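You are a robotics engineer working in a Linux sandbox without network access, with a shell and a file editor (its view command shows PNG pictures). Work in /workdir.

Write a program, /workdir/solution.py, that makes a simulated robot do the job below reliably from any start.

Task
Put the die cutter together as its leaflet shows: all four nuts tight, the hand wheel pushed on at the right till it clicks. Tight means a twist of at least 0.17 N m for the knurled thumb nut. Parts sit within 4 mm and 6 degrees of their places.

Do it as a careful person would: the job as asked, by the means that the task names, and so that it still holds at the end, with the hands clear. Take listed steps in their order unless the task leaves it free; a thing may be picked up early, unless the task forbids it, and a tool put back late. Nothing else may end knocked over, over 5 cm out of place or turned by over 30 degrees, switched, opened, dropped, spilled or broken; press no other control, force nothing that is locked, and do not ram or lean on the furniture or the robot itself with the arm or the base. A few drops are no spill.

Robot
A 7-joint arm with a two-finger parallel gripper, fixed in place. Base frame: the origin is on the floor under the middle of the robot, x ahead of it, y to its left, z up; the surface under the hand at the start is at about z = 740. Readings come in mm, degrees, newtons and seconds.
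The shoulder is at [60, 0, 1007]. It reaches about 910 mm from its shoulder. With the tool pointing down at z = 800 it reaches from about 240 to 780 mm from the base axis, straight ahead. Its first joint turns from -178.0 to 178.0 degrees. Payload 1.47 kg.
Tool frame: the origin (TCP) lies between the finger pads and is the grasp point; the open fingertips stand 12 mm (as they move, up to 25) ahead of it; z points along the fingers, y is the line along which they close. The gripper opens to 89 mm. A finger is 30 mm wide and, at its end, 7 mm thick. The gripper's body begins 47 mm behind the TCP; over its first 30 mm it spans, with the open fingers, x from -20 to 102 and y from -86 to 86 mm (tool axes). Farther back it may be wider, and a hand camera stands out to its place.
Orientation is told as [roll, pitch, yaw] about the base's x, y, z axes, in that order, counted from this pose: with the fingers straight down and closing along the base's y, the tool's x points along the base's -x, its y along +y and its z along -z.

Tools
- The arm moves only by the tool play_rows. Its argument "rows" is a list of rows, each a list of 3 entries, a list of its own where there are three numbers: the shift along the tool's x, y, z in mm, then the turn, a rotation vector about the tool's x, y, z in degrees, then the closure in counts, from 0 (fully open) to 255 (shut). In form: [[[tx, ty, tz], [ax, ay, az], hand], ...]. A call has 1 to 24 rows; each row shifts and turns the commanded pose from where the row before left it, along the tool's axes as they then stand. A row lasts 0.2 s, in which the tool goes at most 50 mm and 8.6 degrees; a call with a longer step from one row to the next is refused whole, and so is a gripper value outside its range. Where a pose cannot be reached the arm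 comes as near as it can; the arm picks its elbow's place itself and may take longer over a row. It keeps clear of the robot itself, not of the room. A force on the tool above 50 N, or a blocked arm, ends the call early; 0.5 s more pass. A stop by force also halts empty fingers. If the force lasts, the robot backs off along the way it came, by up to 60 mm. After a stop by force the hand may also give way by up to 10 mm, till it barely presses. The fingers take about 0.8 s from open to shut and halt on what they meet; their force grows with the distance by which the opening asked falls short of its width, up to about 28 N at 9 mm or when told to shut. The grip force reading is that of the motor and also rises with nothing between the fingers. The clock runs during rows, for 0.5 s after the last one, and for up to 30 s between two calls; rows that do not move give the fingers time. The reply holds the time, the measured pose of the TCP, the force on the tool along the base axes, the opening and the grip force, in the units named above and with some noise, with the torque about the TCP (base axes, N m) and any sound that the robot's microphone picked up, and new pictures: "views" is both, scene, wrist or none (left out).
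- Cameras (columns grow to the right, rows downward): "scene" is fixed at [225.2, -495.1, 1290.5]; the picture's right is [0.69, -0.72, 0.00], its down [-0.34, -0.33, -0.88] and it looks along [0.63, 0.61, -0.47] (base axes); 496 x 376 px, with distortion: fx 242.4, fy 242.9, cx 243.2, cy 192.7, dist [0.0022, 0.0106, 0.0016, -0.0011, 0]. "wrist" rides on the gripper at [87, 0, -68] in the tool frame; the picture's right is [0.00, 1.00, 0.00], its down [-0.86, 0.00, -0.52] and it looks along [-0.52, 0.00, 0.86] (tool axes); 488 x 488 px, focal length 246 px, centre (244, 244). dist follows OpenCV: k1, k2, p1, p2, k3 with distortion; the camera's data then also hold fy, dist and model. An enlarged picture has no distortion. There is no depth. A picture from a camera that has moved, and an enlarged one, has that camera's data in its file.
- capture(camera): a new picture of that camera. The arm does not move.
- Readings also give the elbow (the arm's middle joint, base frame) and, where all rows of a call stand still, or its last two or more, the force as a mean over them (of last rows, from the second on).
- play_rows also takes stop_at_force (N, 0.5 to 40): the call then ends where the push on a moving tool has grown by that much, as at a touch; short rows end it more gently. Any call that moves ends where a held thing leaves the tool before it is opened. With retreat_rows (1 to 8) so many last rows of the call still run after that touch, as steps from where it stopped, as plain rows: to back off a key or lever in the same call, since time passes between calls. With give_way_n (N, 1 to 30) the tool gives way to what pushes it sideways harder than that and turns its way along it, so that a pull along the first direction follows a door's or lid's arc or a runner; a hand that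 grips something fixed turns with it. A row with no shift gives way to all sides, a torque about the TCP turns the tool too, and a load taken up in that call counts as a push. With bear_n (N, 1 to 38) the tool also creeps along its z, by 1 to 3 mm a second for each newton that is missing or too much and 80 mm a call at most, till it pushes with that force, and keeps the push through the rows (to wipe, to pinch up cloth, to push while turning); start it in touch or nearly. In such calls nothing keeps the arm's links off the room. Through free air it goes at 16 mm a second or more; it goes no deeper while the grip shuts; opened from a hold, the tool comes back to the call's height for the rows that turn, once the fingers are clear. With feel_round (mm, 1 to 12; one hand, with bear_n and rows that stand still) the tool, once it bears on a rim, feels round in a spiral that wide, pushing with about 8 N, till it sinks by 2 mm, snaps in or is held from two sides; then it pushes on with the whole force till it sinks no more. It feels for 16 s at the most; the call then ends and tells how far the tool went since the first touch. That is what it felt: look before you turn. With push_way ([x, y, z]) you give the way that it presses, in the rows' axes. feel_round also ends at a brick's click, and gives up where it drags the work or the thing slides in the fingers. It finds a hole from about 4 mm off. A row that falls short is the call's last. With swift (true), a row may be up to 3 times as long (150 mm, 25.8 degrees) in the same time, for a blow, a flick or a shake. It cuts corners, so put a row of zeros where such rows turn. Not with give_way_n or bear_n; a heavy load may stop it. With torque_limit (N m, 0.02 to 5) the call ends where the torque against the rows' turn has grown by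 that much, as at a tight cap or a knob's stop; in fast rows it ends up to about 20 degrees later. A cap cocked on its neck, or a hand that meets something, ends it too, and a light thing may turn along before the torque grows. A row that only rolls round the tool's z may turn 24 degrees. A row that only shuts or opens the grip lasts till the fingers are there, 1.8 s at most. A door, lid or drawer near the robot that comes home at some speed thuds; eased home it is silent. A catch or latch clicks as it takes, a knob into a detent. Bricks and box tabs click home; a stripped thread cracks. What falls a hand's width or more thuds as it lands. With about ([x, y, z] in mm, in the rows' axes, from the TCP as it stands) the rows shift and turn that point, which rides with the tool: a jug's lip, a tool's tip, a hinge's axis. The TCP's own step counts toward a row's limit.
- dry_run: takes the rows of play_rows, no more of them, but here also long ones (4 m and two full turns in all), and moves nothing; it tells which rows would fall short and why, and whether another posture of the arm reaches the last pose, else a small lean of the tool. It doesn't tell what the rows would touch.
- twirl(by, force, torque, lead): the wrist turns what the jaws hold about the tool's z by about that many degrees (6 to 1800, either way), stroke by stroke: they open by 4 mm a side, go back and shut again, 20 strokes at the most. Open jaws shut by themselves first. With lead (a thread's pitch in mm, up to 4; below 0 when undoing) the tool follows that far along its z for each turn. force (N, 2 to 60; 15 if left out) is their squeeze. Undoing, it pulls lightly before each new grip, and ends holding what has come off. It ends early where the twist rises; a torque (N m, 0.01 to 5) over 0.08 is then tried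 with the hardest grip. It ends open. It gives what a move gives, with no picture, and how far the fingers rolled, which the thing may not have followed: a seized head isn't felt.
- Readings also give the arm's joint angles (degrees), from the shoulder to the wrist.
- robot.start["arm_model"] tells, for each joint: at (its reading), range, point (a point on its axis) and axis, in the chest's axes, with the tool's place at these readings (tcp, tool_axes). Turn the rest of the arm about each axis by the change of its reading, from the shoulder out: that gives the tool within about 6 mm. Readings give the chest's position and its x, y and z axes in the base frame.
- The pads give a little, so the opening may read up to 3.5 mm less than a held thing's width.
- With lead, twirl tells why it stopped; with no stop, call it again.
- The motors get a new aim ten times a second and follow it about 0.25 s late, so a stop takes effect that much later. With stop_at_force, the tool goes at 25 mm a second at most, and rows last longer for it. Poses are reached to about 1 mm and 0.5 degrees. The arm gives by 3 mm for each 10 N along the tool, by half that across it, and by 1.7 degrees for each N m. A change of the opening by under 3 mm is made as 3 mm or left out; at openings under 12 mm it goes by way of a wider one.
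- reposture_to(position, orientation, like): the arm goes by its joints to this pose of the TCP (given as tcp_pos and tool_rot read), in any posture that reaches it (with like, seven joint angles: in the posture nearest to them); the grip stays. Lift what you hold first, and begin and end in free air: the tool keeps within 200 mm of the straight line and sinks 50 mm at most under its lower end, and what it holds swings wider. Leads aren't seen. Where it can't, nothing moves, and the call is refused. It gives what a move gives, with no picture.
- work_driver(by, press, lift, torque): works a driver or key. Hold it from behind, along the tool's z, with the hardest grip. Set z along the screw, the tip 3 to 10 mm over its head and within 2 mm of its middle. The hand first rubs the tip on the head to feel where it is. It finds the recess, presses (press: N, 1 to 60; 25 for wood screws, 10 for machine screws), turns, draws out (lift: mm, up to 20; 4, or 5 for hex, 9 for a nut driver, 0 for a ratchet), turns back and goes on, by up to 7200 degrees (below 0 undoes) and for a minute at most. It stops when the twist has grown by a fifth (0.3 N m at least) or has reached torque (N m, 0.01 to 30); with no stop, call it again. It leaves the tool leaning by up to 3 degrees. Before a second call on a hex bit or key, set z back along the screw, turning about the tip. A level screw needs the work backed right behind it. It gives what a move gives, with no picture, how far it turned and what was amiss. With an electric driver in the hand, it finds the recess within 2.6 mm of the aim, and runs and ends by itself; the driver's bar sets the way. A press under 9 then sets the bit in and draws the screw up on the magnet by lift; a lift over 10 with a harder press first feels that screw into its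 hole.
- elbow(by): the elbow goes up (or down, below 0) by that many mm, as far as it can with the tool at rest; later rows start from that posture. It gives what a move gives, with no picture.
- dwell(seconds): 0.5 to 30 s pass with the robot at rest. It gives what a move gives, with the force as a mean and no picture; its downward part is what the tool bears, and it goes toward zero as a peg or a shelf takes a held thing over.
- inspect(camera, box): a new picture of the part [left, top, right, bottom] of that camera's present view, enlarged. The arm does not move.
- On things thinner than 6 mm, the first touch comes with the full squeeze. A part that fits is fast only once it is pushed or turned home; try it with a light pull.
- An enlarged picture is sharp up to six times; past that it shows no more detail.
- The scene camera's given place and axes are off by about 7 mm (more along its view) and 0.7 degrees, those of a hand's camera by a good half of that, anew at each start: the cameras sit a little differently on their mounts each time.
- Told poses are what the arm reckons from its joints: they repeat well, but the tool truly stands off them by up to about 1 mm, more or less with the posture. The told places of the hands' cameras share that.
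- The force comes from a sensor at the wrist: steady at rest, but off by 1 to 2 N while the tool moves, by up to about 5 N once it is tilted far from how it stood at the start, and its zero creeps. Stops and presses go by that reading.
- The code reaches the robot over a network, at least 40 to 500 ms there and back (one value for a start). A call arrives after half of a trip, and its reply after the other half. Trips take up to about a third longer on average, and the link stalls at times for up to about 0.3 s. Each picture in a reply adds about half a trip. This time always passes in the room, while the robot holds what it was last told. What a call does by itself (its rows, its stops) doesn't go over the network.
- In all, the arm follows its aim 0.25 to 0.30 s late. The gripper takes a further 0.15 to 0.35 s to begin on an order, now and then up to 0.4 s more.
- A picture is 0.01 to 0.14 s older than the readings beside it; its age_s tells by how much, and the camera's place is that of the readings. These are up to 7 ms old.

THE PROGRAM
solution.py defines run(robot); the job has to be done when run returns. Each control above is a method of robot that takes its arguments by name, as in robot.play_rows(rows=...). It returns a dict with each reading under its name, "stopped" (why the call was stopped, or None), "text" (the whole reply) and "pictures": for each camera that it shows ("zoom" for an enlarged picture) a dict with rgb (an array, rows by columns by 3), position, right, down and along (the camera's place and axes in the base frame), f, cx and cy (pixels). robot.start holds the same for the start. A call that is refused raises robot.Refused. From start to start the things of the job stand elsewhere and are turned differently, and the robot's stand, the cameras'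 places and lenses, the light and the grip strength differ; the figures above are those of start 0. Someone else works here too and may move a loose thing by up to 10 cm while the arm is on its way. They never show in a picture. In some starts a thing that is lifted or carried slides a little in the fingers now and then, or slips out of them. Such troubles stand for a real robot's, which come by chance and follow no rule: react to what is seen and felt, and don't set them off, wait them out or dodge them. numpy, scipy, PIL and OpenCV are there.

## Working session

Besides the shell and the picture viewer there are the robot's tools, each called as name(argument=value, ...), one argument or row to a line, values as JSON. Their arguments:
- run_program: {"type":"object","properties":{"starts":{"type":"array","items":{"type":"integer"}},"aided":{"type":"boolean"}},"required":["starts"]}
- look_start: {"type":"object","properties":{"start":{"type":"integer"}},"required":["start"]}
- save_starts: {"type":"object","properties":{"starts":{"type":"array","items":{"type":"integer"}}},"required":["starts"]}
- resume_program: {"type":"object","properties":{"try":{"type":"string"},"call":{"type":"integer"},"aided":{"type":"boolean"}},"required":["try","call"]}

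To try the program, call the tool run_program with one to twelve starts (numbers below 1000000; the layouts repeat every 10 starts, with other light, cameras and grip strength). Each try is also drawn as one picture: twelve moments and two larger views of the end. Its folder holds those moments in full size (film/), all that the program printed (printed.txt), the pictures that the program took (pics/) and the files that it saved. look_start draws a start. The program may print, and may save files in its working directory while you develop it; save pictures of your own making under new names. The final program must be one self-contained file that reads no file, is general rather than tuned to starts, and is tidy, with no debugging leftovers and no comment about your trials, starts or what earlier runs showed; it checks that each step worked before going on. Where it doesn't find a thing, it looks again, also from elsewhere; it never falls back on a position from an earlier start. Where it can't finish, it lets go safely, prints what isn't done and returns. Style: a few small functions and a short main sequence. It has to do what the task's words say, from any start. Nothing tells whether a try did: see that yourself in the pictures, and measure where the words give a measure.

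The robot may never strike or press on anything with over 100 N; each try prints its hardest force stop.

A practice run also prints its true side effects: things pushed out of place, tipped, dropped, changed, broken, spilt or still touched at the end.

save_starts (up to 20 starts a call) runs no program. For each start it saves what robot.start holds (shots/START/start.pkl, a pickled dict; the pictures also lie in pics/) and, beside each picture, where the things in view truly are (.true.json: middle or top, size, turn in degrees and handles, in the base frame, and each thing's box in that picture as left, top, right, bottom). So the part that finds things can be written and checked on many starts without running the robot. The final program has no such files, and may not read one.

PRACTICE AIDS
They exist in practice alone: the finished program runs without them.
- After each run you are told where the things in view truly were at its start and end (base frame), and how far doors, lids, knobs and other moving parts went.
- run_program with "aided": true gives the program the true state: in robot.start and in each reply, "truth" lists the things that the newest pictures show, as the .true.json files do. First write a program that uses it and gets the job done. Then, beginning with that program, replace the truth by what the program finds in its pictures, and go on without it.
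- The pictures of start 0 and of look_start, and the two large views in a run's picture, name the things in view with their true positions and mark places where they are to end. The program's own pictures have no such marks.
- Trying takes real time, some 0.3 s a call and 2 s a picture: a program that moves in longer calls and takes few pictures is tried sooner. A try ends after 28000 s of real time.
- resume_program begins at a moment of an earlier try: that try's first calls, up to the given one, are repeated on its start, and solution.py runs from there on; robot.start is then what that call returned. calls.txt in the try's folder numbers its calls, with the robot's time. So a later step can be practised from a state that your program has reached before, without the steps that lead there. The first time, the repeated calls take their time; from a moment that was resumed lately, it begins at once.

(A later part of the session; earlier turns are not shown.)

```bash
cd /workdir && cat src/9_job.py && cat dev/build.py dev/common.py
```

```text
# ------------------------------------------------------------------ finding and taking a part

def span(kind):
    return norm(np.ptp(kind.shape.skin(), axis=0))


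def views_of(arm, place, size, turns=(135, 225)):
    """Enlarged views of so many mm round a place, from several sides."""
    poses = [tool_pose((*place[:2], OVER_ALL + 12), azimuth(place) + turned) @ shift(y=-45) for turned in turns]
    return [arm.look_from(within_reach(pose), place, size) for pose in poses]


def look_round(bench, last):
    """Looks for a thing round about the place where it was last known to be; gives the views too."""
    arm, kind = bench.arm, last.kind
    views = views_of(arm, np.r_[last.place[:2], TABLE + 50], 300, range(60, 301, 60))
    found = bench.search(last, views, 130, 40)
    if found.score < CERTAIN:
        found = by_score([found, bench.search_fallen(last, views, 100, 150)])[0]
    views += views_of(arm, found.place, span(kind) + 45)
    return bench.make_sure(found, views), views


def locate(bench, kind):
    """Finds a loose part of that kind: where it was last seen, round about there, or anywhere."""
    for aside in 5, -5, 9, -9:
        last = next((thing for thing in bench.loose if thing.kind is kind), Thing(kind, bench.base, 0))
        bench.loose = [thing for thing in bench.loose if thing is not last]
        if last.score:
            views = views_of(bench.arm, last.place, span(kind) + 45)
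            found = bench.make_sure(bench.search(last, views, 24, 10), views)
            if found.score > SURE:
                return found, views
            bench.ghosts.append(last)
        found, views = look_round(bench, last)
        if found.score > SURE:
            return found, views
        bench.take_stock(sweep(bench.arm, aside))
    raise Missing(f"the {kind.name} was not found")


def take(bench, thing, views, grip, part):
    """Takes hold of the thing with that grip, after a last look at it."""
    arm, kind = bench.arm, thing.kind
    arm.open_to(grip.opening)
    arm.travel(backed_off(part @ grip.pose, 50))
    view = arm.look(thing.place, span(kind) + 30)
    if bench.refine(kind, part, [view]).score < 0.2 * thing.score:
        raise Trouble(f"the {kind.name} is no longer where it was")
    tool = bench.refine(kind, part, views + [view], (2, 1.5, 1, 1)).pose @ grip.pose
    bench.failed_grips.append(tool)
    if not arm.glide(tool, 4, stop_at_force=4):
        arm.settle(tool)
    if np.abs(difference(arm.pose, tool)).max() > 3:
        arm.move(backed_off(tool, 50), 10)
        raise Trouble(f"the hand did not get down to the {kind.name}")
    arm.open_to(0)
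    arm.rest()
    if not -4.5 < arm.width - grip.width < 2.5:
        arm.open_to(grip.opening)
        arm.move(backed_off(tool, 50), 10)
        raise Trouble(f"the fingers missed the {kind.name}")
    arm.load = Thing(kind, inv(grip.pose))


def lift(bench):
    """Lifts what the hand has just taken off the table, or out from between the studs."""
    arm, kind, held = bench.arm, bench.arm.load.kind, bench.arm.pose @ bench.arm.load.pose
    among_studs = norm(held[:2, 3] - bench.base[:2, 3]) < 100
    rise = max(30, among_studs * (TABLE + STUD_TOP - kind.lowest(held)))
    if arm.glide(shift(z=rise) @ arm.pose, 5, stop_at_force=20):
        let_go(arm)
        raise Trouble(f"the {kind.name} did not come free")
    bench.failed_grips.pop()


def see_load(arm):
    """Looks how the load sits in the fingers: it can slide along the pads and swivel between them."""
    load, shape = arm.load, arm.load.kind.shape
    view = arm.look(apply(arm.pose, load.place), span(load.kind) + 15)
    tool, across = view.told @ inv(CAMERA), np.abs(load.pose[1, :3])
    spread, pads = np.r_[2 - 1.7 * across, 0.15 + 3 * across], shift(z=fingertip(arm.width) - 5)
    slips = [(0, 0, 0), (0, 5, 0), (0, 10, 0), (5, 2, 0), (-5, 2, 0), (0, 2, 8), (0, 2, -8), (0, 2, 18), (0, 2, -18)]
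    fits = [fit([view], shape, tool @ pads @ shift(x, 0, z) @ turn("y", swivel) @ inv(pads) @ load.pose, spread,
                (4, 3, 2, 1.5, 1, 0.7, 0.7)) for x, z, swivel in slips]
    scores = [support([view], shape, pose) for pose in fits]
    best = 0 if scores[0] > max(scores) - 0.04 else np.argmax(scores)
    arm.load = Thing(load.kind, inv(tool) @ fits[best], scores[best])
    return arm.load.pose


def let_go(arm):
    arm.load = None
    arm.open_to(min(arm.width + 7, 89))
    arm.rest()
    arm.move(backed_off(arm.pose, 40), 10)


def put_down(bench, goal):
    """Sets the load down on the table."""
    arm, kind = bench.arm, bench.arm.load.kind
    arm.travel(shift(z=50) @ goal @ inv(arm.load.pose))
    tool = goal @ inv(see_load(arm))
    if not arm.glide(shift(z=7) @ tool, 4, stop_at_force=5):
        arm.glide(shift(z=-2) @ tool, 1, stop_at_force=3)
    let_go(arm)
    bench.loose.insert(0, Thing(kind, goal))


def carry(bench, thing, views, grip, part, goal):
    """Takes a thing and lifts it; where there is a goal, puts it down there."""
    take(bench, thing, views, grip, part)
    lift(bench)
    if goal is not None:
        put_down(bench, goal)


def shove(bench, thing, tool, push):
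    """Pushes a thing that the fingers cannot get round toward where there is more room."""
    arm = bench.arm
    arm.open_to(0)
    arm.travel(backed_off(tool, 50))
    if not arm.glide(tool, 4, stop_at_force=5):
        arm.glide(push @ tool, 3, stop_at_force=6)
    arm.move(shift(*-0.1 * push[:3, 3]) @ arm.pose, 10)
    arm.move(backed_off(arm.pose, 50), 10)
    bench.loose.insert(0, Thing(thing.kind, push @ thing.pose))


def clear_round(bench, thing):
    """Sets aside the loose part that lies nearest to a thing, if that is near enough to be in the way."""
    bench.loose.sort(key=thing.gap)
    if bench.loose and thing.gap(bench.loose[0]) < 30:
        bench.loose.insert(1, thing)
        other, views = locate(bench, bench.loose[0].kind)
        if plan := plan_transfer(bench, other):
            return carry(bench, other, views, *plan)
        bench.loose = [other if entry is thing else entry for entry in bench.loose]
    raise Trouble(f"the {thing.kind.name} cannot be reached")


def fetch(bench, kind, place):
    """Gets a part into the hand, ready for its place, if need be by way of a free spot on the table."""
    for _ in range(6):
        thing, views = locate(bench, kind)
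        if plan := plan_fitting(bench, thing, bench.base @ place) or plan_transfer(bench, thing):
            carry(bench, thing, views, *plan)
        elif plan := plan_shove(bench, thing):
            shove(bench, thing, *plan)
        else:
            clear_round(bench, thing)
        if bench.arm.load:
            return
    raise Trouble(f"the {kind.name} could not be stood upright")


def free_hand(bench):
    """Sets down what the hand still holds."""
    arm = bench.arm
    if arm.load:
        spot, held = free_spot(bench), arm.pose @ arm.load.pose
        rest = turn("z", azimuth(spot) - azimuth(held[:3, 3])) @ frame(axes=held[:3, :3])
        put_down(bench, shift(*spot[:2]) @ arm.load.kind.lying(rest, TABLE))


# ------------------------------------------------------------------ fitting a part

def line_up(bench, place, away):
    """Holds the load that far away from its place and looks at it and the base; gives the tool's goal."""
    arm = bench.arm
    arm.travel(away @ bench.base @ place @ inv(arm.load.pose))
    hold = see_load(arm)
    view = arm.look(apply(bench.base, 90 * UP), 170)
    others = bench.machine()[1:] + [(arm.load.kind.shape, arm.pose @ hold)]
    base = fit([view], BASE, bench.base, [0.4, 0.4, 0.1, 0.01, 0.01, 0.1], (2, 1.5, 1, 0.7), others)
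    tool = base @ place @ inv(hold)
    if shortfall(tool, round(arm.width), bench.cloud(base[:3, 3])) is None:
        raise Trouble(f"the {arm.load.kind.name} sits askew in the fingers")
    return tool


def sink(arm, goal):
    """Slides the load down to a pose; tells whether it got there."""
    for _ in range(4):
        if arm.pose[2, 3] > goal[2, 3] + 6:
            arm.glide(shift(z=4) @ goal, 4, stop_at_force=12)
    if arm.pose[2, 3] < goal[2, 3] + 8:
        arm.glide(shift(z=-0.5) @ goal, 1, stop_at_force=6)
    return arm.pose[2, 3] < goal[2, 3] + 2.5


def lower_on(bench, place):
    """Lowers the load over or between the studs to its place."""
    arm, kind = bench.arm, bench.arm.load.kind
    entry = STUD_TOP - kind.lowest(place)
    for attempt in range(4):
        tool = line_up(bench, place, shift(z=entry + 14))
        short = shortfall(tool, round(arm.width), bench.cloud(bench.base[:3, 3]))
        arm.settle(shift(z=entry + 3) @ tool)
        if arm.glide(shift(z=max(entry - 5, 0)) @ tool, 1, stop_at_force=4) and attempt:
            arm.play(np.zeros((2, 6)), bear_n=5, feel_round=3)
        if arm.pose[2, 3] < tool[2, 3] + entry - 2 and sink(arm, shift(z=short) @ tool):
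            return let_go(arm)
        arm.move(shift(z=entry + 14) @ tool, 5)
    raise Trouble(f"the {kind.name} does not go down to its place")


def push_on(bench, place):
    """Pushes the wheel onto its shaft till it clicks."""
    arm, way = bench.arm, bench.base[:3, 1]
    out, arm.clicked = shift(*-21 * way), False
    for _ in range(3):
        tool = line_up(bench, place, shift(z=8) @ out)
        arm.settle(out @ tool)
        arm.glide(shift(*way) @ tool, 1, stop_at_force=5)
        if not arm.clicked:
            arm.play(np.zeros((2, 6)), bear_n=35, feel_round=3, push_way=(way @ arm.pose[:3, :3]).tolist())
        if arm.clicked:
            return let_go(arm)
        arm.move(out @ tool, 3)
    raise Trouble("the hand wheel does not click on")


def sits(bench, kind, place):
    """Looks whether a part sits at that place on the base."""
    seat = bench.base @ place
    views = views_of(bench.arm, seat[:3, 3], span(kind) + 45)
    pose = fit(views, kind.shape, seat, [1, 1, 1, 3, 3, 3], (4, 3, 2, 1.5, 1, 1), bench.machine())
    return (likeness(views, kind, pose, bench.table, bench.machine()) > SURE
            and is_near(pose, seat, 3.5 if kind is NUT else 2.8))


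def straighten_plate(bench):
    """Slides the plate, which lies loose between the rollers, back to its place if something has shifted it."""
    arm, rest, seat = bench.arm, bench.without(PLATE), bench.base @ dict(STEPS)[PLATE]
    for _ in range(5):
        views = views_of(arm, seat[:3, 3], 220, (90, 180, 270))
        guesses = [fit(views, PLATE.shape, seat @ shift(x) @ turn("z", yaw), FLAT, (10, 8, 6, 4, 3), rest.machine())
                   for x, yaw in product(range(-48, 49, 8), (-6, 0, 6))]
        plate = rest.best(PLATE, [seat, *guesses], views)
        if plate.score > SURE:
            if is_near(plate.pose, seat, 2.8):
                return
            with suppress(Trouble):
                grip, part, goal = plan_slide(rest, plate, seat)
                take(rest, plate, views, grip, part)
                arm.glide(shift(z=0.5) @ goal @ grip.pose, 1, stop_at_force=15)
                let_go(arm)
    raise Trouble("the cutting plate is not at its place")


def fit_part(bench, kind, place):
    """Brings a part to its place, starting afresh where something goes wrong."""
    for attempt in range(12):
        try:
            free_hand(bench)
            if kind is SHORT and attempt % 3 == 2:
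                straighten_plate(bench)
            if attempt % 5 == 4:
                bench.take_stock(sweep(bench.arm, 3))
            fetch(bench, kind, place)
            (push_on if kind is WHEEL else lower_on)(bench, place)
        except Trouble as trouble:
            print(f"Trying again: {trouble}.")
        if not bench.arm.load:
            lost = Thing(kind, bench.arm.pose, 0)
            if sits(bench, kind, place):
                return
            bench.loose.insert(0, lost)
    raise Trouble(f"the {kind.name} could not be fitted")


def twirl(arm, degrees, torque, **options):
    """Turns the nut between the fingers; tells whether the twist rose to that torque."""
    return "torque asked" in arm.act("twirl", by=degrees, torque=torque, force=15, **options)


def tighten(bench, place):
    """Runs down a nut that was set on its stud, tightens it and tries the twist once more."""
    arm, home = bench.arm, shift(z=-THREAD) @ place
    tcp = apply(bench.base @ home, 19.5 * UP)
    arm.open_to(34)
    arm.travel(tool_pose(tcp + 30 * UP, 180))
    for rise in 5, 2.5, 1, 1, 1, 1, 1:
        arm.move(tool_pose(tcp + rise * UP, tool_numbers(arm.pose)[3]), 5)
        if twirl(arm, 1800, 0.2, lead=1):
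            twirl(arm, 90, 0.28)
            if twirl(arm, 60, 0.2):
                break
    else:
        raise Trouble("a nut does not get tight")
    if not sits(bench, NUT, home):
        raise Trouble("a nut is stuck above the bridge")
    return home


def assemble(bench):
    for kind, place in STEPS[len(bench.fitted):]:
        fit_part(bench, kind, place)
        if kind is NUT:
            place = tighten(bench, place)
        bench.fitted.append(Thing(kind, bench.base @ place))
    straighten_plate(bench)


def stand_clear(bench):
    """Sets down what the hand may still hold and takes it away from the work."""
    for _ in range(3):
        with suppress(Trouble):
            free_hand(bench)
            return bench.arm.travel(tool_pose(polar(0, 350, 1000), 180))


def run(robot):
    bench = Bench(Arm(robot))
    try:
        bench.arm.reposture(-30, 60)
        bench.survey()
        assemble(bench)
    except (Trouble, Missing) as trouble:
        left = ", ".join(kind.name for kind, _ in STEPS[len(bench.fitted):])
        print(f"Giving up: {trouble}. Not fitted: {left or 'none'}.")
    stand_clear(bench)
import glob,sys,pickle
s=''.join(open(f).read() for f in sorted(glob.glob('/workdir/src/*.py')))
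if 'final' not in sys.argv:
    for f in sys.argv[1:]:
        if '@' in f:
            r,c=f.split('@');st=pickle.load(open(f'/workdir/runs/{r}/log.pkl','rb'))['states']
            s+=f'\n_RESUME=({c},{pickle.dumps(st[int(c)])!r})\n'
        else: s+='\n'+open(f).read()
    s+='\nTRACE="'+open('/workdir/dev/trace.txt').read().strip()+'".split()\n'+open('/workdir/dev/debug.py').read()
open('/workdir/solution.py','w').write(s);compile(s,'s','exec')
import sys,pickle,glob,json,os,time
from PIL import Image, ImageDraw
for f in sorted(glob.glob('/workdir/src/*.py')): exec(compile(open(f).read(),f,'exec'))
np.set_printoptions(precision=2,suppress=True,linewidth=170)
def draw(view,items,scale=1.5,col=(255,0,255)):
    im=cv2.resize(view.image.astype(np.uint8),None,fx=scale,fy=scale,interpolation=cv2.INTER_CUBIC)
    for k,(shape,T) in enumerate(items):
        P=apply(T,shape.outline(apply(inv(T),view.eye))[:,:3]);P=P[view.shows(P,items[:k]+items[k+1:])]
        for u in (view.project(P)+.5)*scale-.5: cv2.circle(im,(int(u[0]*16),int(u[1]*16)),14,col,-1,cv2.LINE_AA,4)
    return im
def sheet(ims,cols,path='/workdir/tmp/m.png'):
    ims=list(ims)
    while len(ims)%cols: ims.append(ims[0]*0)
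    Image.fromarray(np.vstack([np.hstack(ims[i:i+cols]) for i in range(0,len(ims),cols)])).save(path)
def truth(s):
    seen={}
    for f in glob.glob(f'/workdir/shots/{s%10}/pics/*.true.json')+glob.glob(f'/workdir/shots/{s%10+10}/pics/*.true.json'):
        for t in json.load(open(f))['things']:
            if 'centre' in t and not any(k[0]==t['name'] and norm(np.subtract(k[1],t['centre']))<15 for k in seen): seen[(t['name'],tuple(t['centre']))]=t
    return list(seen.values())
B0={0:(565,31),1:(609,-20),2:(609,76),3:(609,80),4:(565,-68),5:(565,-20),6:(561,132),7:(609,-20),8:(565,32),9:(565,84)}
STARTS=[0,1,2,3,4,5,6,7,8,9,11,17]
def load(run,call=None):
    d=pickle.load(open(f'/workdir/runs/{run}/log.pkl','rb'));S=d['states'][call or max(d['states'])]
    b=Bench.__new__(Bench);b.base,b.table,b.boards=S['base'],S['table'],S['boards'].astype(float);b.ghosts=[];b.failed_grips=[]
    b.loose,b.fitted=[[Thing(globals()[n],p,s) for n,p,s in S[k]] for k in ('loose','fitted')]
    b.views=lambda idx:[View(pic(d['pics'][i]['pic']),d['pics'][i]['width'],d['mount']) for i in idx]
    return b
def p6(T): return np.r_[T[:3, 3], Rotation.from_matrix(T[:3, :3]).as_euler('xyz', degrees=True)]
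def pic(p): return p if 'rgb' in p else {**p,'rgb':cv2.imdecode(p['png'],1)}
```

```bash
cd /workdir && cat src/1_geometry.py src/2_models.py src/3_kinds.py
```

```text
"""Puts the die cutter together as its leaflet shows.

Parts are found by matching wire models to the wrist camera's pictures. Poses are
4x4 matrices in the robot's base frame; lengths are in mm and angles in degrees.
"""
import re
from contextlib import suppress
from copy import copy
from functools import cache
from itertools import islice, product

import cv2
import numpy as np
from numpy.linalg import inv, norm
from scipy import ndimage
from scipy.spatial import KDTree
from scipy.spatial.transform import Rotation

TABLE = 740.0
BOARD = 748.0
UP = np.array([0.0, 0.0, 1.0])
SIGNS = (1, -1)


class Trouble(Exception):
    """A step did not work."""


class Missing(Exception):
    """A thing is nowhere to be seen."""


# ------------------------------------------------------------------ geometry

def frame(position=(0, 0, 0), axes=np.eye(3)):
    pose = np.eye(4)
    pose[:3, :3], pose[:3, 3] = axes, position
    return pose


def shift(x=0, y=0, z=0):
    return frame((x, y, z))


def turn(axes, degrees):
    return frame(axes=Rotation.from_euler(axes, degrees, degrees=True).as_matrix())


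def nudge(change):
    """The pose for a shift and a rotation vector."""
    return frame(change[:3], Rotation.from_rotvec(change[3:], degrees=True).as_matrix())


def difference(a, b):
    """The shift and the rotation vector that lead from pose a to pose b, in a's axes."""
    step = inv(a) @ b
    return np.r_[step[:3, 3], Rotation.from_matrix(step[:3, :3]).as_rotvec(degrees=True)]


def is_near(a, b, slack):
    """Whether two poses differ by less than so many mm, and by less than 1.8 times as many degrees."""
    return norm(difference(a, b)[:3]) < slack and norm(difference(a, b)[3:]) < 1.8 * slack


def apply(pose, points):
    return points @ pose[:3, :3].T + pose[:3, 3]


def unit(vectors):
    return vectors / np.maximum(norm(vectors, axis=-1, keepdims=True), 1e-9)


def angle(a, b):
    return np.degrees(np.arccos(np.clip(unit(a) @ unit(b), -1, 1)))


def swing(a, b):
    """The shortest rotation that takes direction a to direction b, as a vector."""
    return unit(np.cross(a, b)) * angle(a, b)


def spaced(low, high, step):
    return np.linspace(low, high, int(np.ceil((high - low) / step)) + 1)


def grid(*ticks):
    return np.stack(np.meshgrid(*ticks, indexing="ij"), -1).astype(float)


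def line(a, b):
    """Rows of (point, direction) along a straight edge."""
    a, b = np.array(a, float), np.array(b, float)
    count = max(1, int(norm(b - a) / 2.5))
    share = (np.arange(count)[:, None] + 0.5) / count
    return np.hstack([a + (b - a) * share, np.tile(unit(b - a), (count, 1))])


def ring(centre, radius, axis=2):
    """Rows of (point, direction) along a round edge."""
    t = np.linspace(0, 2 * np.pi, 12 + int(2 * radius), endpoint=False)[:, None]
    u, v = np.eye(3)[(axis + 1) % 3], np.eye(3)[(axis + 2) % 3]
    return np.hstack([centre + radius * (np.cos(t) * u + np.sin(t) * v), np.cos(t) * v - np.sin(t) * u])


def box(x, y, z):
    """Lowest and highest corner, from a range or a half width along each axis."""
    return np.array([sorted(r) if np.ndim(r) else (-r, r) for r in (x, y, z)], float).T


def box_edges(corners):
    points = np.array(list(product(*corners.T)))
    return np.vstack([line(points[i], points[i + k]) for i in range(8) for k in (1, 2, 4) if not i & k])


class Shape:
    """A body made of boxes and of rods (centre, radius, axis, length), with its sharp edges."""

    def __init__(self, boxes=(), rods=(), edges=()):
        self.boxes = boxes
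        self.rods = [(np.array(centre, float), *rest) for centre, *rest in rods]
        self.edges = np.vstack([np.zeros((0, 6)), *edges])
        self.bounds = self.skin(999).min(0) - 1, self.skin(999).max(0) + 1

    @cache
    def skin(self, step=4.0):
        """Points all over the surface."""
        points = []
        for low, high in self.boxes:
            cells = grid(*[spaced(a, b, step) for a, b in zip(low, high)]).reshape(-1, 3)
            points.append(cells[((cells == low) | (cells == high)).any(1)])
        for centre, radius, axis, length in self.rods:
            along = np.eye(3)[axis]
            points += [ring(centre + s * along, radius, axis)[:, :3] for s in spaced(-length / 2, length / 2, step)]
            points += [ring(centre + s * along * length / 2, r, axis)[:, :3]
                       for s in SIGNS for r in np.arange(radius - step, 0, -step)]
        return np.vstack(points)

    def distance(self, points):
        """How far each point lies outside the body (below 0: inside)."""
        columns = np.ascontiguousarray(points.T)
        excess = [np.abs(columns - (low + high)[:, None] / 2) - (high - low)[:, None] / 2 for low, high in self.boxes]
        for centre, radius, axis, length in self.rods:
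            local = columns - centre[:, None]
            excess.append(np.array([np.hypot(*np.delete(local, axis, 0)) - radius, np.abs(local[axis]) - length / 2]))
        return np.min([norm(np.maximum(e, 0), axis=0) + np.minimum(e.max(0), 0) for e in excess], 0)

    def hides(self, points, eye, grow):
        """Which points the body, grown by that much, hides from the eye."""
        start = np.ascontiguousarray(points.T)
        ray = eye[:, None] - start + 1e-9

        def crosses(low, high, enter=0, leave=1):
            a, b = (low[:, None] - grow - start) / ray, (high[:, None] + grow - start) / ray
            return np.maximum(np.minimum(a, b).max(0), enter) < np.minimum(np.maximum(a, b).min(0), leave)

        hidden = np.zeros(len(points), bool)
        if not crosses(*self.bounds).any():
            return hidden
        for low, high in self.boxes:
            hidden |= crosses(low, high)
        for centre, radius, axis, length in self.rods:
            half, across = np.where(np.arange(3) == axis, length / 2, radius), np.arange(3) != axis
            offset, way = (start - centre[:, None])[across], ray[across]
            square, dot = (way * way).sum(0), (offset * way).sum(0)
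            root = np.sqrt(np.maximum(dot * dot - square * ((offset * offset).sum(0) - (radius + grow) ** 2), 0))
            hidden |= crosses(centre - half, centre + half, np.maximum((-dot - root) / square, 0),
                              np.minimum((-dot + root) / square, 1))
        return hidden

    def outline(self, eye):
        """The edges and contours that show from the eye, as rows of (point, direction)."""
        rows = [self.edges]
        for centre, radius, axis, length in self.rods:
            along = np.eye(3)[axis]
            out = (eye - centre) * (1 - along)
            cos = radius / max(norm(out), radius)
            for s in SIGNS:
                side = centre + radius * (cos * unit(out) + s * np.sqrt(1 - cos * cos) * np.cross(along, unit(out)))
                rows.append(line(side - along * length / 2, side + along * length / 2))
        rows = np.vstack(rows)
        return rows[~self.hides(rows[:, :3], eye, -0.2)]


# ------------------------------------------------------------------ the hand and the parts

def fingertip(width):
    """How far the fingertips stand ahead of the TCP at this opening."""
    return np.sqrt(55 ** 2 - (width / 2 - 9) ** 2) - 30


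@cache
def fingers_shape(width):
    h, tip = width / 2, fingertip(width)
    sections = (15, 7, 0, 44), (10, 14, 5, 44), (10, 18, 25, 44), (18, 26, 44, 56)
    return Shape([box(x, (s * h, s * (h + thickness)), (tip - back, tip - front))
                  for s in SIGNS for x, thickness, front, back in sections])


@cache
def hand_shape(width):
    links = box(20, 61 + width * 0.285, (-90, fingertip(width) - 56))
    body = [links, box(26, 54, (-62, -47)), box(38, 54, (-250, -62))]
    camera = [box((38, 110), 15, (-105, -74)), box((75, 110), 15, (-105, -60)), box((-60, -35), 30, (-115, -75))]
    return Shape(fingers_shape(width).boxes + body + camera)


def base_shape():
    slabs = [box(74.5, 64.6, (0, 10.8))] + [box((s * 38.5, s * 71.3), 29.4, (0, 66.2)) for s in SIGNS]
    rims = [edges[edges[:, 2] == slab[1, 2]] for slab, edges in zip(slabs, map(box_edges, slabs))]
    studs = [((x, y, 66), 2.85, 2, 110) for x, y in STUDS] + [((x, y, STUD_TOP - 1), 2.0, 2, 2) for x, y in STUDS]
    return Shape(slabs, studs, rims + [ring((x, y, STUD_TOP), 2.0) for x, y in STUDS])


def bar_shape(height, notch=0.0):
    """A cap or, with a notch for a shaft, a bearing block."""
    top = height / 2
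    rim = box_edges(box(38, 7, top))
    holes = [ring((x, 0, z), 3.65) for x in (27, -27) for z in (top, -top)]
    if not notch:
        return Shape([box(38, 7, top)], edges=[rim, *holes])
    arcs = np.vstack([ring((0, y, top - notch + 5.2), 5.2, 1) for y in (7, -7)])
    lips = [line((x, 7, top), (x, -7, top)) for x in (7, -7)]
    boxes = [box(38, 7, (-top, top - notch))] + [box((s * 6, s * 38), 7, top) for s in SIGNS]
    return Shape(boxes, edges=[rim[(np.abs(rim[:, 0]) > 7) | (rim[:, 2] < top)], *holes, *lips,
                               arcs[arcs[:, 2] < top - notch + 6]])


def roller_shape(right, left):
    ends = [ring((0, y, 0), r, 1) for y, r in ((31.7, 13.85), (-31.7, 13.85), (left, 4.55), (-right, 4.55))]
    return Shape(rods=[((0, 0, 0), 14, 1, 63.6), ((0, (left - right) / 2, 0), 4.7, 1, left + right)], edges=ends)


def plate_shape():
    return Shape([box(70, 29, 3)], edges=[box_edges(box(70, 29, 3))])


def bridge_shape():
    deck, handle = box(38, 52, (-13.5, -8.5)), box(25, 6, (-8.5, 13.5))
    holes = [ring((x, y, z), 3.65) for x, y in STUDS for z in (-13.5, -8.5)]
    return Shape([deck, handle], edges=[box_edges(deck), box_edges(handle), *holes])


def nut_shape():
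    """Only the ends of the bore tell which way up a nut is, so they count four times."""
    rims = [ring((0, 0, z), r) for z, r in ((4.5, 10.8), (-4.5, 10.8), (-9.5, 6.7), *4 * [(4.5, 4.2), (-9.5, 3.1)])]
    return Shape(rods=[((0, 0, 0), 11.25, 2, 9), ((0, 0, -6.5), 6.7, 2, 6)], edges=rims)


def wheel_shape():
    rims = [ring((0, y, 0), r, 1) for y, r in ((7.6, 26.85), (7.7, 5.4), (-7.6, 26.85), (-7.7, 22.3))]
    return Shape(rods=[((0, 0, 0), 27, 1, 15.4)], edges=rims)


STUDS = [(27, 41), (-27, -41), (27, -41), (-27, 41)]
STUD_TOP = 123.2
BASE = base_shape()

# Ranges of redness, blueness and lightness against the table top (see tints).
TEAL = (-2.0, -0.11), (-2.0, 0.05), (-3.0, 0.25)
RED = (0.35, 2.0), (0.1, 3.0), (-3.0, 0.1)
BRASS = (-0.13, 0.45), (-1.0, -0.12), (-2.0, 0.5)
BLACK = (-0.14, 0.14), (-0.15, 0.2), (-4.0, -1.0)
PALE = (-0.14, 0.14), (-0.15, 0.17), (-1.15, 0.5)
BLUE = (-0.3, -0.06), (-0.2, 0.05), (-0.8, 0.5)
WOOD = (0.13, 0.33), (-0.1, 0.1), (-1.5, 0.3)
PAINTS = [TEAL, RED, BRASS, BLACK, PALE, BLUE, WOOD]

UPRIGHT, ON_SIDE, UPSIDE_DOWN = turn("x", 0), turn("x", 90), turn("x", 180)
HALF_TURN = [turn("z", 0), turn("z", 180)]
FLIPS = HALF_TURN + [turn("x", 180), turn("y", 180)]


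class Kind:
    """What is known of a part: its looks, how it can lie, and where fingers can take it.

    A pinch is (middle, axis of the closing line, width); the first is the one to fit the part with.
    Rests are the ways it lies on a table. Twins are the turns that leave it looking the same.
    """

    def __init__(self, name, shape, paint, rests, twins, pinches, axis=None, leans=(0,)):
        self.name, self.shape, self.paint, self.rests = name, shape, paint, rests
        self.pinches, self.axis, self.leans = pinches, axis, leans
        spins = [0] if axis is None else range(0, 360, 15)
        self.twins = [twin @ turn("xyz"[axis or 0], spin) for twin in twins for spin in spins]

    def tilt(self, pose):
        """How far the part is from standing the right way up."""
        return min(angle((pose @ twin)[:3, 2], UP) for twin in self.twins)

    def period(self, rest):
        """The least turn about the vertical after which the part, lying so, looks the same."""
        return next(yaw for yaw in (15, 180, 360)
                    if any(np.allclose(turn("z", yaw) @ rest, rest @ twin) for twin in self.twins))

    def lying(self, rest, level):
        """The pose that a rest gives on a surface at that level."""
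        return shift(z=level - self.lowest(rest)) @ rest

    def lowest(self, pose):
        return apply(pose, self.shape.skin())[:, 2].min()

    def tumbles(self):
        """All the ways the part may be tilted, about 20 degrees apart."""
        rests = [UPRIGHT]
        for angles in product((0, 90, *range(10, 360, 10)), (90, 180, *range(10, 180, 10))):
            rest = turn("zx", angles)
            if ((rest @ self.twins)[:, 2] @ np.array(rests)[:, 2].T).max() < np.cos(np.radians(17)):
                rests.append(rest)
        return rests


def block(name, height, paint):
    top = height / 2
    return Kind(name, bar_shape(height, notch=10.5), paint, [UPRIGHT, ON_SIDE, UPSIDE_DOWN], HALF_TURN,
                [((0, 0, top - 5), "y", 14), ((0, 0, top - 10), "x", 76), ((0, 0, 0), "x", 76)]
                + [((x, 0, z), "y", 14) for x in (0, 26) for z in (top - 8, 8 - top)]
                + [((x, 0, 0), "z", height) for x in (0, 24)])


def roller(name, right, left, paint, twins):
    return Kind(name, roller_shape(right, left), paint, [UPRIGHT], twins,
                [((0, y, 0), "x", 28) for y in (0, 22, -22)], axis=1)


TALL = block("tall block", 46, TEAL)
SHORT = block("short block", 37, PALE)
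DRIVE = roller("drive roller", 64.3, 48.6, BLACK, [UPRIGHT])
STEEL = roller("steel roller", 49, 49, PALE, HALF_TURN)
CAP = Kind("cap", bar_shape(12), RED, [UPRIGHT, ON_SIDE], FLIPS,
           [((0, 0, 1.5), "y", 14), ((0, 0, 0), "x", 76), ((26, 0, 0), "y", 14)]
           + [((x, 0, 0), "z", 12) for x in (0, 26)])
PLATE = Kind("cutting plate", plate_shape(), BLUE, [UPRIGHT], FLIPS,
             [((x, 0, 0), "y", 58) for x in (0, 35, 62, 68)] + [((x, 19, 0), "z", 6) for x in (0, 55)],
             leans=(0, 4, -4, 6, -6))
BRIDGE = Kind("bridge", bridge_shape(), TEAL, [UPRIGHT], HALF_TURN,
              [((0, 0, 4), "y", 12), ((0, 0, 4), "x", 50), ((0, 0, -11), "x", 76), ((0, 35, -11), "x", 76),
               ((0, 42, -11), "z", 5), ((29, 25, -11), "z", 5)])
NUT = Kind("nut", nut_shape(), BRASS, [turn("y", tilt) for tilt in (0, 35, 90, 105, 180)], [UPRIGHT],
           [((x, 0, 0), "y", 22.5) for x in (0, 8)] + [((0, 0, -2.5), "z", 14)], axis=2)
WHEEL = Kind("hand wheel", wheel_shape(), RED, [UPRIGHT, ON_SIDE, turn("x", -90)], [UPRIGHT],
             [((0, y, 0), "x", 54) for y in (-7, 0)] + [((0, 0, 18), "y", 15.4)], axis=1, leans=(20, -20))

# The leaflet's steps: each part with its place on the base.
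STEPS = ([(TALL, shift(0, y, 35)) for y in (41, -41)] + [(DRIVE, shift(z=52.5)), (PLATE, shift(z=69.3))]
         + [(SHORT, shift(0, y, 76.5)) for y in (41, -41)] + [(STEEL, shift(z=89.5))]
         + [(CAP, shift(0, y, 101)) for y in (41, -41)] + [(BRIDGE, shift(z=120.5))]
         + [(NUT, shift(x, y, 128.5)) for x, y in STUDS] + [(WHEEL, shift(0, -58.5, 52.5))])
THREAD = 7.0  # how far a nut runs down from where it is set on
```

```bash
cd /workdir && cat src/4_vision.py src/5_search.py src/6_arm.py
```

```text
# ------------------------------------------------------------------ seeing

CAMERA = frame((86.7, 0, -67.55)) @ turn("y", -31.16) @ turn("z", 90)


class View:
    """A picture of the wrist camera, with the hand that stands in it."""

    def __init__(self, picture, width, mount):
        axes = Rotation.from_matrix(np.column_stack([picture[k] for k in ("right", "down", "along")]))
        self.told = frame(picture["position"], axes.as_matrix())
        self.camera = self.told @ mount
        self.focal, self.centre = picture["f"], np.array([picture["cx"], picture["cy"]]) - 0.5
        self.image = cv2.GaussianBlur(np.ascontiguousarray(picture["rgb"], np.uint8), (0, 0), 0.8)
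        self.fingers = fingers_shape(round(width)), self.told @ inv(CAMERA)

    @property
    def eye(self):
        return self.camera[:3, 3]

    def project(self, points):
        local = self.camera[:3, :3].T @ points.reshape(-1, 3).T - (self.eye @ self.camera[:3, :3])[:, None]
        pixels = self.centre[:, None] + self.focal * local[:2] / np.maximum(local[2], 1)
        return np.stack(pixels, -1).reshape(*points.shape[:-1], 2)

    def colours(self, points):
        """The colours at a two-dimensional array of points."""
        return cv2.remap(self.image, self.project(points).astype(np.float32), None, cv2.INTER_LINEAR,
                         borderMode=cv2.BORDER_REPLICATE).astype(np.float32)

    def shows(self, points, others=()):
        """Which points are in the picture and behind neither the hand nor the other things."""
        pixels = self.project(points)
        shown = ((pixels > 3) & (pixels < np.array(self.image.shape[1::-1]) - 4)).all(1)
        shown &= pixels[:, 1] < self.centre[1] + 0.76 * self.focal
        for shape, pose in self.fingers, *others:
            back = inv(pose)
            shown[shown] = ~shape.hides(apply(back, points[shown]), apply(back, self.eye), 0.7)
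        return shown


def find_edges(view, shape, pose, reach, others):
    """For points of a shape's outline: their normals, the offset to the edge seen, its clearness."""
    rows = shape.outline(apply(inv(pose), view.eye))
    points, ways = apply(pose, rows[:, :3]), rows[:, 3:] @ pose[:3, :3].T
    normals = np.cross(ways, unit(points - view.eye))
    keep = view.shows(points, others) & (norm(normals, axis=1) > 0.2)
    points, ways, normals = points[keep], ways[keep], unit(normals[keep])
    if not len(points):
        return points, normals, np.zeros(0), np.zeros(0)
    step = 0.7 * norm(points.mean(0) - view.eye) / view.focal
    offsets = np.arange(-int(reach / step) - 3, int(reach / step) + 4) * step
    across = points[:, None] + normals[:, None] * offsets[:, None]
    profile = sum(view.colours(across + ways[:, None] * k * step) for k in (-3, -1.5, 0, 1.5, 3)) / 5
    slope = np.sqrt(np.square(profile[:, 2:] - profile[:, :-2]) @ np.ones(3)) / (profile[:, 1:-1] @ np.ones(3) / 3 + 40)
    before, middle, after = slope[:, :-2], slope[:, 1:-1], slope[:, 2:]
    merit = ((middle >= before) & (middle > after)) * np.sqrt(middle) * np.exp(-(offsets[2:-2] / reach) ** 2)
    best = np.arange(len(points)), merit.argmax(1)
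    a, b, c = before[best], middle[best], after[best]
    offset = offsets[2:-2][best[1]] + step * np.clip((a - c) / np.minimum(2 * (a - 2 * b + c), -1e-9), -0.5, 0.5)
    return points, normals, offset, np.clip((b - 0.02) / 0.05, 0, 1) * (merit[best] > 0)


def pull(pose, points, normals):
    """How far the points move along their normals for a small nudge of the pose."""
    return np.hstack([normals @ pose[:3, :3], np.radians(np.cross(points - pose[:3, 3], normals)) @ pose[:3, :3]])


def fit(views, shape, guess, spread, reaches=(4, 3, 2, 1.5, 1, 1), others=()):
    """The pose whose outline lies best on the edges seen; spread tells how far off the guess may be."""
    pose, firmness = guess, 1 / np.square(spread)
    for reach in reaches:
        points, normals, offset, clearness = map(np.concatenate, zip(*[
            find_edges(view, shape, pose, reach, others) for view in views]))
        slopes = pull(pose, points, normals)
        weighted = slopes.T * clearness / (1 + (2.5 * offset / reach) ** 2)
        pose = pose @ nudge(np.linalg.solve(weighted @ slopes + np.diag(firmness),
                                            weighted @ offset + firmness * difference(pose, guess)))
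    return pose


def support(views, shape, pose, others=()):
    """The share of the outline that lies on an edge; edges of a rare direction count for more."""
    hits, total = 0, 3
    for view in views:
        _, normals, offset, clearness = find_edges(view, shape, pose, 1.5, others)
        slack = 0.4 + 0.5 * norm(pose[:3, 3] - view.eye) / view.focal
        bins = np.round(np.arctan2(*(normals @ view.camera[:3, :2]).T) / np.pi * 8).astype(int) % 8
        weights = np.bincount(bins)[bins] ** -0.4
        hits, total = hits + weights @ (clearness * (np.abs(offset) < slack)), total + weights.sum()
    return hits / total


def calibrate(views, base):
    """The base's pose and the camera's true place on its mount, from views of the base."""
    mount = np.eye(4)
    firmness = np.diag([0, 0, 1e6, 1e6, 1e6, 0, 0.05, 0.05, 0.05, 1, 1, 1])
    for reach in (12, 12, 10, 10, 8, 8, 6, 5, 4, 3, 3, 2, 2, 1.5, 1.5, 1, 1):
        normal, push = firmness.copy(), np.zeros(12)
        for view in views:
            points, normals, offset, clearness = find_edges(view, BASE, base, reach, ())
            slopes = np.hstack([pull(base, points, normals), -pull(view.camera, points, normals)])
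            weighted = slopes.T * clearness / (1 + (2.5 * offset / reach) ** 2)
            normal, push = normal + weighted @ slopes, push + weighted @ offset
        change = np.linalg.solve(normal, push)
        base, mount = base @ nudge(change[:6]), mount @ nudge(change[6:])
        for view in views:
            view.camera = view.told @ mount
    return base, mount


def tints(colours, table):
    """Redness, blueness and lightness of colours, measured against the colour of the table."""
    red, green, blue = np.moveaxis(np.log((colours + 8) / (table + 8)), -1, 0)
    return red - green, blue - green + 1.3 * (red - green), green


def painted(tint, paint):
    return np.all([(low < value) & (value < high) for value, (low, high) in zip(tint, paint)], 0)


def edge_layers(image):
    """For eight directions, how clearly a sharp edge runs that way near each pixel."""
    light = np.log(image + 30)
    fine, coarse = cv2.GaussianBlur(light, (0, 0), 0.6), cv2.GaussianBlur(light, (0, 0), 2.5)
    dx, dy = np.gradient(fine - 0.9 * coarse, axis=(0, 1))
    wave = np.sum((dx + 1j * dy) ** 2, 2)
    clear = np.clip((np.sqrt(np.abs(wave)) - 0.012) / 0.03, 0, 1)
    layers = [clear * np.maximum(-np.cos(np.angle(wave) - k * np.pi / 4), 0) ** 2 for k in range(8)]
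    layers = cv2.blur(np.dstack(layers).astype(np.float32), (4, 4))
    return 1.5 * layers - 0.8 * layers.mean(2, keepdims=True)


class Relief:
    """Edges and paints of several views, laid over each other level by level on a 2 mm grid."""

    def __init__(self, views, low, high, table, others):
        self.cells = grid(*[np.arange(a - 80, b + 80, 2) for a, b in zip(low, high)])
        self.sheets, self.levels = [], {}
        for view in views:
            radius = 1.3 * (view.eye[2] - TABLE)
            first = np.maximum(self.cells[0, 0], view.eye[:2] - radius)
            last = np.minimum(self.cells[-1, -1], view.eye[:2] + radius)
            if (last - first).min() < 20:
                continue
            points = grid(*map(np.arange, first, last), [760])[:, :, 0]
            image, points = view.colours(points), points[::2, ::2]
            shown = view.shows(points.reshape(-1, 3), others).reshape(points.shape[:2])
            shown = ndimage.binary_erosion(shown & (norm(points[..., :2] - view.eye[:2], axis=2) < radius))
            tint = tints(image[::2, ::2], table)
            layers = np.dstack([edge_layers(image)[::2, ::2], *[painted(tint, p) for p in PAINTS], shown])
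            self.sheets.append((view.eye, first, ((layers * 120 + 60) * shown[..., None]).round().astype(np.uint8)))

    def level(self, z):
        """The layers of all views, averaged on the plane at height z; 60 stands for 0 and 180 for 1."""
        z = 4 * round(z / 4)
        if z not in self.levels:
            total = np.zeros((*self.cells.shape[:2], 9 + len(PAINTS)), np.uint16)
            for eye, first, layers in self.sheets:
                where = (eye[:2] + (self.cells - eye[:2]) * (eye[2] - 760) / (eye[2] - z) - first) / 2
                total += cv2.remap(layers, where[..., ::-1].astype(np.float32), None, cv2.INTER_LINEAR)
            count = total[..., -1] / 180 + 0.3
            self.levels[z] = [((total[..., k] + 18) / count).round().astype(np.uint8) for k in range(8 + len(PAINTS))]
        return self.levels[z]

    def painted(self, paint, z):
        """The share of the views that show that paint on the plane at height z."""
        return self.level(z)[8 + PAINTS.index(paint)] / 120 - 0.5

    def mean(self, points, layer):
        """The mean of a layer at those points, for every shift of the points over the grid."""
        rows, columns = np.array(self.cells.shape[:2]) - 80
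        total = np.zeros((rows, columns), np.float32)
        for (i, j), z in zip(np.round(points[:, :2] / 2).astype(int).clip(-40, 40) + 40, points[:, 2]):
            cv2.accumulate(self.level(z)[layer][i:i + rows, j:j + columns], total)
        return total / (120 * len(points)) - 0.5

    def match(self, kind, pose, levels):
        """How well a part in that pose fits, for each of those lifts and every shift over the grid."""
        rows = kind.shape.outline(apply(inv(pose), 1e5 * UP))
        ways = rows[:, 3:] @ pose[:3, :3].T
        flat = np.flatnonzero(np.abs(ways[:, 2]) < 0.8)
        flat = flat[::1 + len(flat) // 90]
        bins = np.round(np.arctan2(ways[flat, 1], ways[flat, 0]) / np.pi * 8).astype(int) % 8
        weights = (np.bincount(bins) ** 0.6).astype(np.float32)
        points, inside = apply(pose, rows[flat, :3]), apply(pose, body_points(kind)[:15])
        edges = [sum(weights[k] * self.mean(points[bins == k] + z * UP, k) for k in set(bins)) for z in levels]
        paint = [self.mean(inside + z * UP, 8 + PAINTS.index(kind.paint)) for z in levels]
        return edges * np.sqrt(np.maximum(paint, 0)) / weights.sum()

    def guesses(self, kind, rests, levels):
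        """Likely poses for a kind of part, the likeliest first."""
        found = []
        for rest in rests:
            poses = [turn("z", yaw) @ kind.lying(rest, 0) for yaw in range(0, kind.period(rest), 9)]
            best, choice, weight = 0, 0, plausibility(kind, rest)
            for k, pose in enumerate(poses):
                score = self.match(kind, pose, levels)
                best, choice = np.maximum(score, best), np.where(score > best, k, choice)
            for n, i, j in np.argwhere((best == ndimage.maximum_filter(best, (1, 7, 7))) & (best > 0.07)):
                pose = shift(*self.cells[i + 40, j + 40], levels[n]) @ poses[choice[n, i, j]]
                found.append((best[n, i, j] * weight, pose))
        return [pose for _, pose in sorted(found, key=lambda entry: -entry[0])]


def plausibility(kind, pose):
    """Parts mostly stand the right way up."""
    return 1.0 if kind.tilt(pose) < 20 else 0.93


@cache
def body_points(kind):
    """Some points just inside the part."""
    skin = kind.shape.skin()
    points = grid(*map(spaced, skin.min(0) + 2, skin.max(0) - 2, [3] * 3)).reshape(-1, 3)
    return np.random.default_rng(0).permutation(points[kind.shape.distance(points) < -1.5])[:60]


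def likeness(views, kind, pose, table, others):
    """From 0 to 1: how well edges and paint bear out that the part lies there."""
    points = apply(pose, body_points(kind))
    paint = np.concatenate([painted(tints(view.colours(points[None])[0], table), kind.paint)[view.shows(points, others)]
                            for view in views])
    return support(views, kind.shape, pose, others) * min(1, 2 * paint.sum() / (len(paint) + 1))


# ------------------------------------------------------------------ moving

SHOULDER = np.array([60.0, 0.0, 1007.0])
DOWN = turn("y", 180)
OVER_STUDS = 884.0  # how high a load is carried
OVER_ALL = 910.0  # how high the empty fingers go, to clear a part that has fallen on the cutter


def azimuth(position):
    return np.degrees(np.arctan2(position[1] - SHOULDER[1], position[0] - SHOULDER[0]))


def polar(bearing, radius, z):
    return np.r_[SHOULDER[:2], z] + radius * turn("z", bearing)[:3, 0]


def tool_pose(position, yaw, lean=(0, 0, 0)):
    """The tool pointing down, turned by yaw and then leant by a rotation vector."""
    return nudge(np.r_[position, lean]) @ turn("z", yaw) @ DOWN


def tool_numbers(pose):
    """Position, yaw and lean of a tool pose, with a yaw that the last joint reaches without a jump."""
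    lean = swing(-UP, pose[:3, 2])
    level = nudge(np.r_[0, 0, 0, -lean]) @ pose @ DOWN
    bearing = azimuth(pose[:3, 3])
    return np.r_[pose[:3, 3], (np.degrees(np.arctan2(level[1, 0], level[0, 0])) - bearing) % 360 + bearing, lean]


def wrist(pose):
    """Where the wrist joint stands: behind the tool, and off its axis toward the shoulder."""
    back = apply(pose, -247 * UP)
    way = SHOULDER - back
    return back + 76 * unit(way - (way @ pose[:3, 2]) * pose[:3, 2])


def overreach(pose):
    """By how much the wrist would have to stand too far from the shoulder."""
    return norm(wrist(pose) - SHOULDER) - 636


def within_reach(pose):
    """The pose, drawn in toward the robot as far as needed."""
    while overreach(pose) > 0:
        pose = shift(*2 * unit(SHOULDER[:2] - pose[:2, 3])) @ pose
    return pose


def reachable(pose):
    numbers = tool_numbers(pose)
    return (abs(numbers[3] - azimuth(numbers) - 180) < 160 - 0.7 * norm(numbers[4:]) and norm(numbers[4:]) < 62
            and overreach(pose) < 0 and overreach(shift(z=50) @ pose) < 0 and wrist(pose)[2] > TABLE + 80
            and norm(apply(pose, -247 * UP)[:2] - SHOULDER[:2]) > 220)


class Arm:
    """The robot, told in tool poses, with its camera and its load (a thing in the tool's frame)."""

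    def __init__(self, robot):
        self.robot, self.now = robot, robot.start
        self.closure, self.offset, self.mount = 0, np.zeros(3), np.eye(4)
        self.load, self.clicked = None, False

    @property
    def pose(self):
        return frame(self.now["tcp_pos"] - self.offset) @ turn("xyz", self.now["tool_rot"]) @ DOWN

    @property
    def width(self):
        return self.now["width"]

    def call(self, control, **arguments):
        try:
            return getattr(self.robot, control)(**arguments)
        except self.robot.Refused as refusal:
            raise Trouble(f"the robot refused: {refusal}") from None

    def act(self, control, **arguments):
        """Runs a control that moves the arm; tells why it was stopped, if it was."""
        self.now = self.call(control, **arguments)
        stopped = self.now["stopped"] or ""
        self.clicked |= bool(re.search("heard:.*(snap|click)", self.now["text"]))
        if self.load and ("left the tool" in stopped or self.width < 2):
            name, self.load = self.load.kind.name, None
            raise Trouble(f"the {name} slipped out of the fingers")
        return stopped

    def play(self, steps, **options):
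        """Runs steps of (shift, turn); tells why they were stopped, if they were."""
        rows = [[list(map(float, step[:3])), list(map(float, step[3:])), self.closure] for step in steps]
        for first in range(0, len(rows), 24):
            stopped = self.act("play_rows", rows=rows[first:first + 24], views="none", **options)
            if stopped:
                return stopped

    def rest(self, rows=2):
        self.play(np.zeros((rows, 6)))

    def open_to(self, width):
        self.closure = int(np.clip(np.interp(width, (0, 8, 19, 40, 68, 88.8), (255, 230, 200, 140, 60, 0)), 0, 255))
        self.rest(1)

    def glide(self, goal, stride=40, **options):
        """Goes straight to a pose, so many mm a row; tells why it was stopped, if it was."""
        start, end = tool_numbers(self.pose), tool_numbers(goal)
        count = int(max(norm((end - start)[:3]) / stride, norm((end - start)[3:]) / 7.5)) + 1
        stations = np.linspace(start, end, count + 1)[1:]
        path = [self.pose] + [within_reach(tool_pose(n[:3], n[3], n[4:])) for n in stations]
        return self.play([difference(a, b) for a, b in zip(path, path[1:])], **options)

    def move(self, goal, stride=40):
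        """Goes to a pose through free air."""
        stopped = self.glide(goal, stride)
        if stopped:
            raise Trouble(f"a move was stopped: {stopped}")
        if norm(self.pose[:3, 3] - within_reach(goal)[:3, 3]) > 15:
            raise Trouble("the arm did not get where it was sent")

    def settle(self, goal):
        """Goes to a pose that is near, and once more if it ends far off."""
        for _ in range(3):
            if np.abs(difference(self.pose, goal)).max() < 0.8:
                return
            self.move(goal, 10)

    def hang(self, pose):
        """How far hand and load reach below the TCP in that pose."""
        points = hand_shape(round(self.width)).skin(999)
        if self.load:
            points = np.vstack([points, apply(self.load.pose, self.load.kind.shape.skin())])
        return -(points @ pose[2, :3]).min()

    def travel(self, goal):
        """Goes to a pose over everything on the table, and slowly with a load."""
        floor, stride = (OVER_STUDS, 20) if self.load else (OVER_ALL, 40)
        height = floor + max(self.hang(self.pose), self.hang(goal))
        if self.pose[2, 3] < height - 3:
            self.move(shift(z=height - self.pose[2, 3]) @ self.pose, stride)
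        bearing = azimuth(self.pose[:3, 3])
        if not self.load and abs(self.now["joint angles"][0] - bearing) > 30:
            yaw = tool_numbers(self.pose)[3]
            self.glide(tool_pose(polar(bearing, 400, 1000), yaw))
            self.reposture(bearing, yaw)
        if goal[2, 3] < height - 3:
            self.move(shift(z=height - goal[2, 3]) @ goal, stride)
        self.move(goal, stride)

    def reposture(self, bearing, yaw):
        """Stands the hand high over the table with the elbow straight up; it drifts aside in long moves."""
        with suppress(Trouble):
            self.act("reposture_to", position=polar(bearing, 400, 1000).tolist(), orientation=[0, 0, float(yaw)],
                     like=np.array([bearing, 0, 0, 110, 0, 70, 180 - yaw + bearing], float).tolist())

    def look(self, centre=None, size=0):
        """A view of all that is before the camera, or an enlarged one of so many mm round a point."""
        self.rest(1)
        if centre is None:
            picture = self.call("capture", camera="wrist")["pictures"]["wrist"]
        else:
            local = apply(inv(self.pose @ CAMERA @ self.mount), centre)
            half = np.clip(123 * size / max(local[2], 1), 41, 244)
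            middle = np.clip(244 + 246 * local[:2] / local[2], half, 488 - half)
            corners = np.r_[middle - half, middle + half].tolist()
            picture = self.call("inspect", camera="wrist", box=corners)["pictures"]["zoom"]
        view = View(picture, self.width, self.mount)
        self.offset = self.now["tcp_pos"] - (view.told @ inv(CAMERA))[:3, 3]
        return view

    def look_from(self, pose, centre=None, size=0):
        """Goes to a pose with the empty hand and looks, with the fingers out of the way."""
        self.travel(pose)
        if self.closure:
            self.open_to(89)
        return self.look(centre, size)
```

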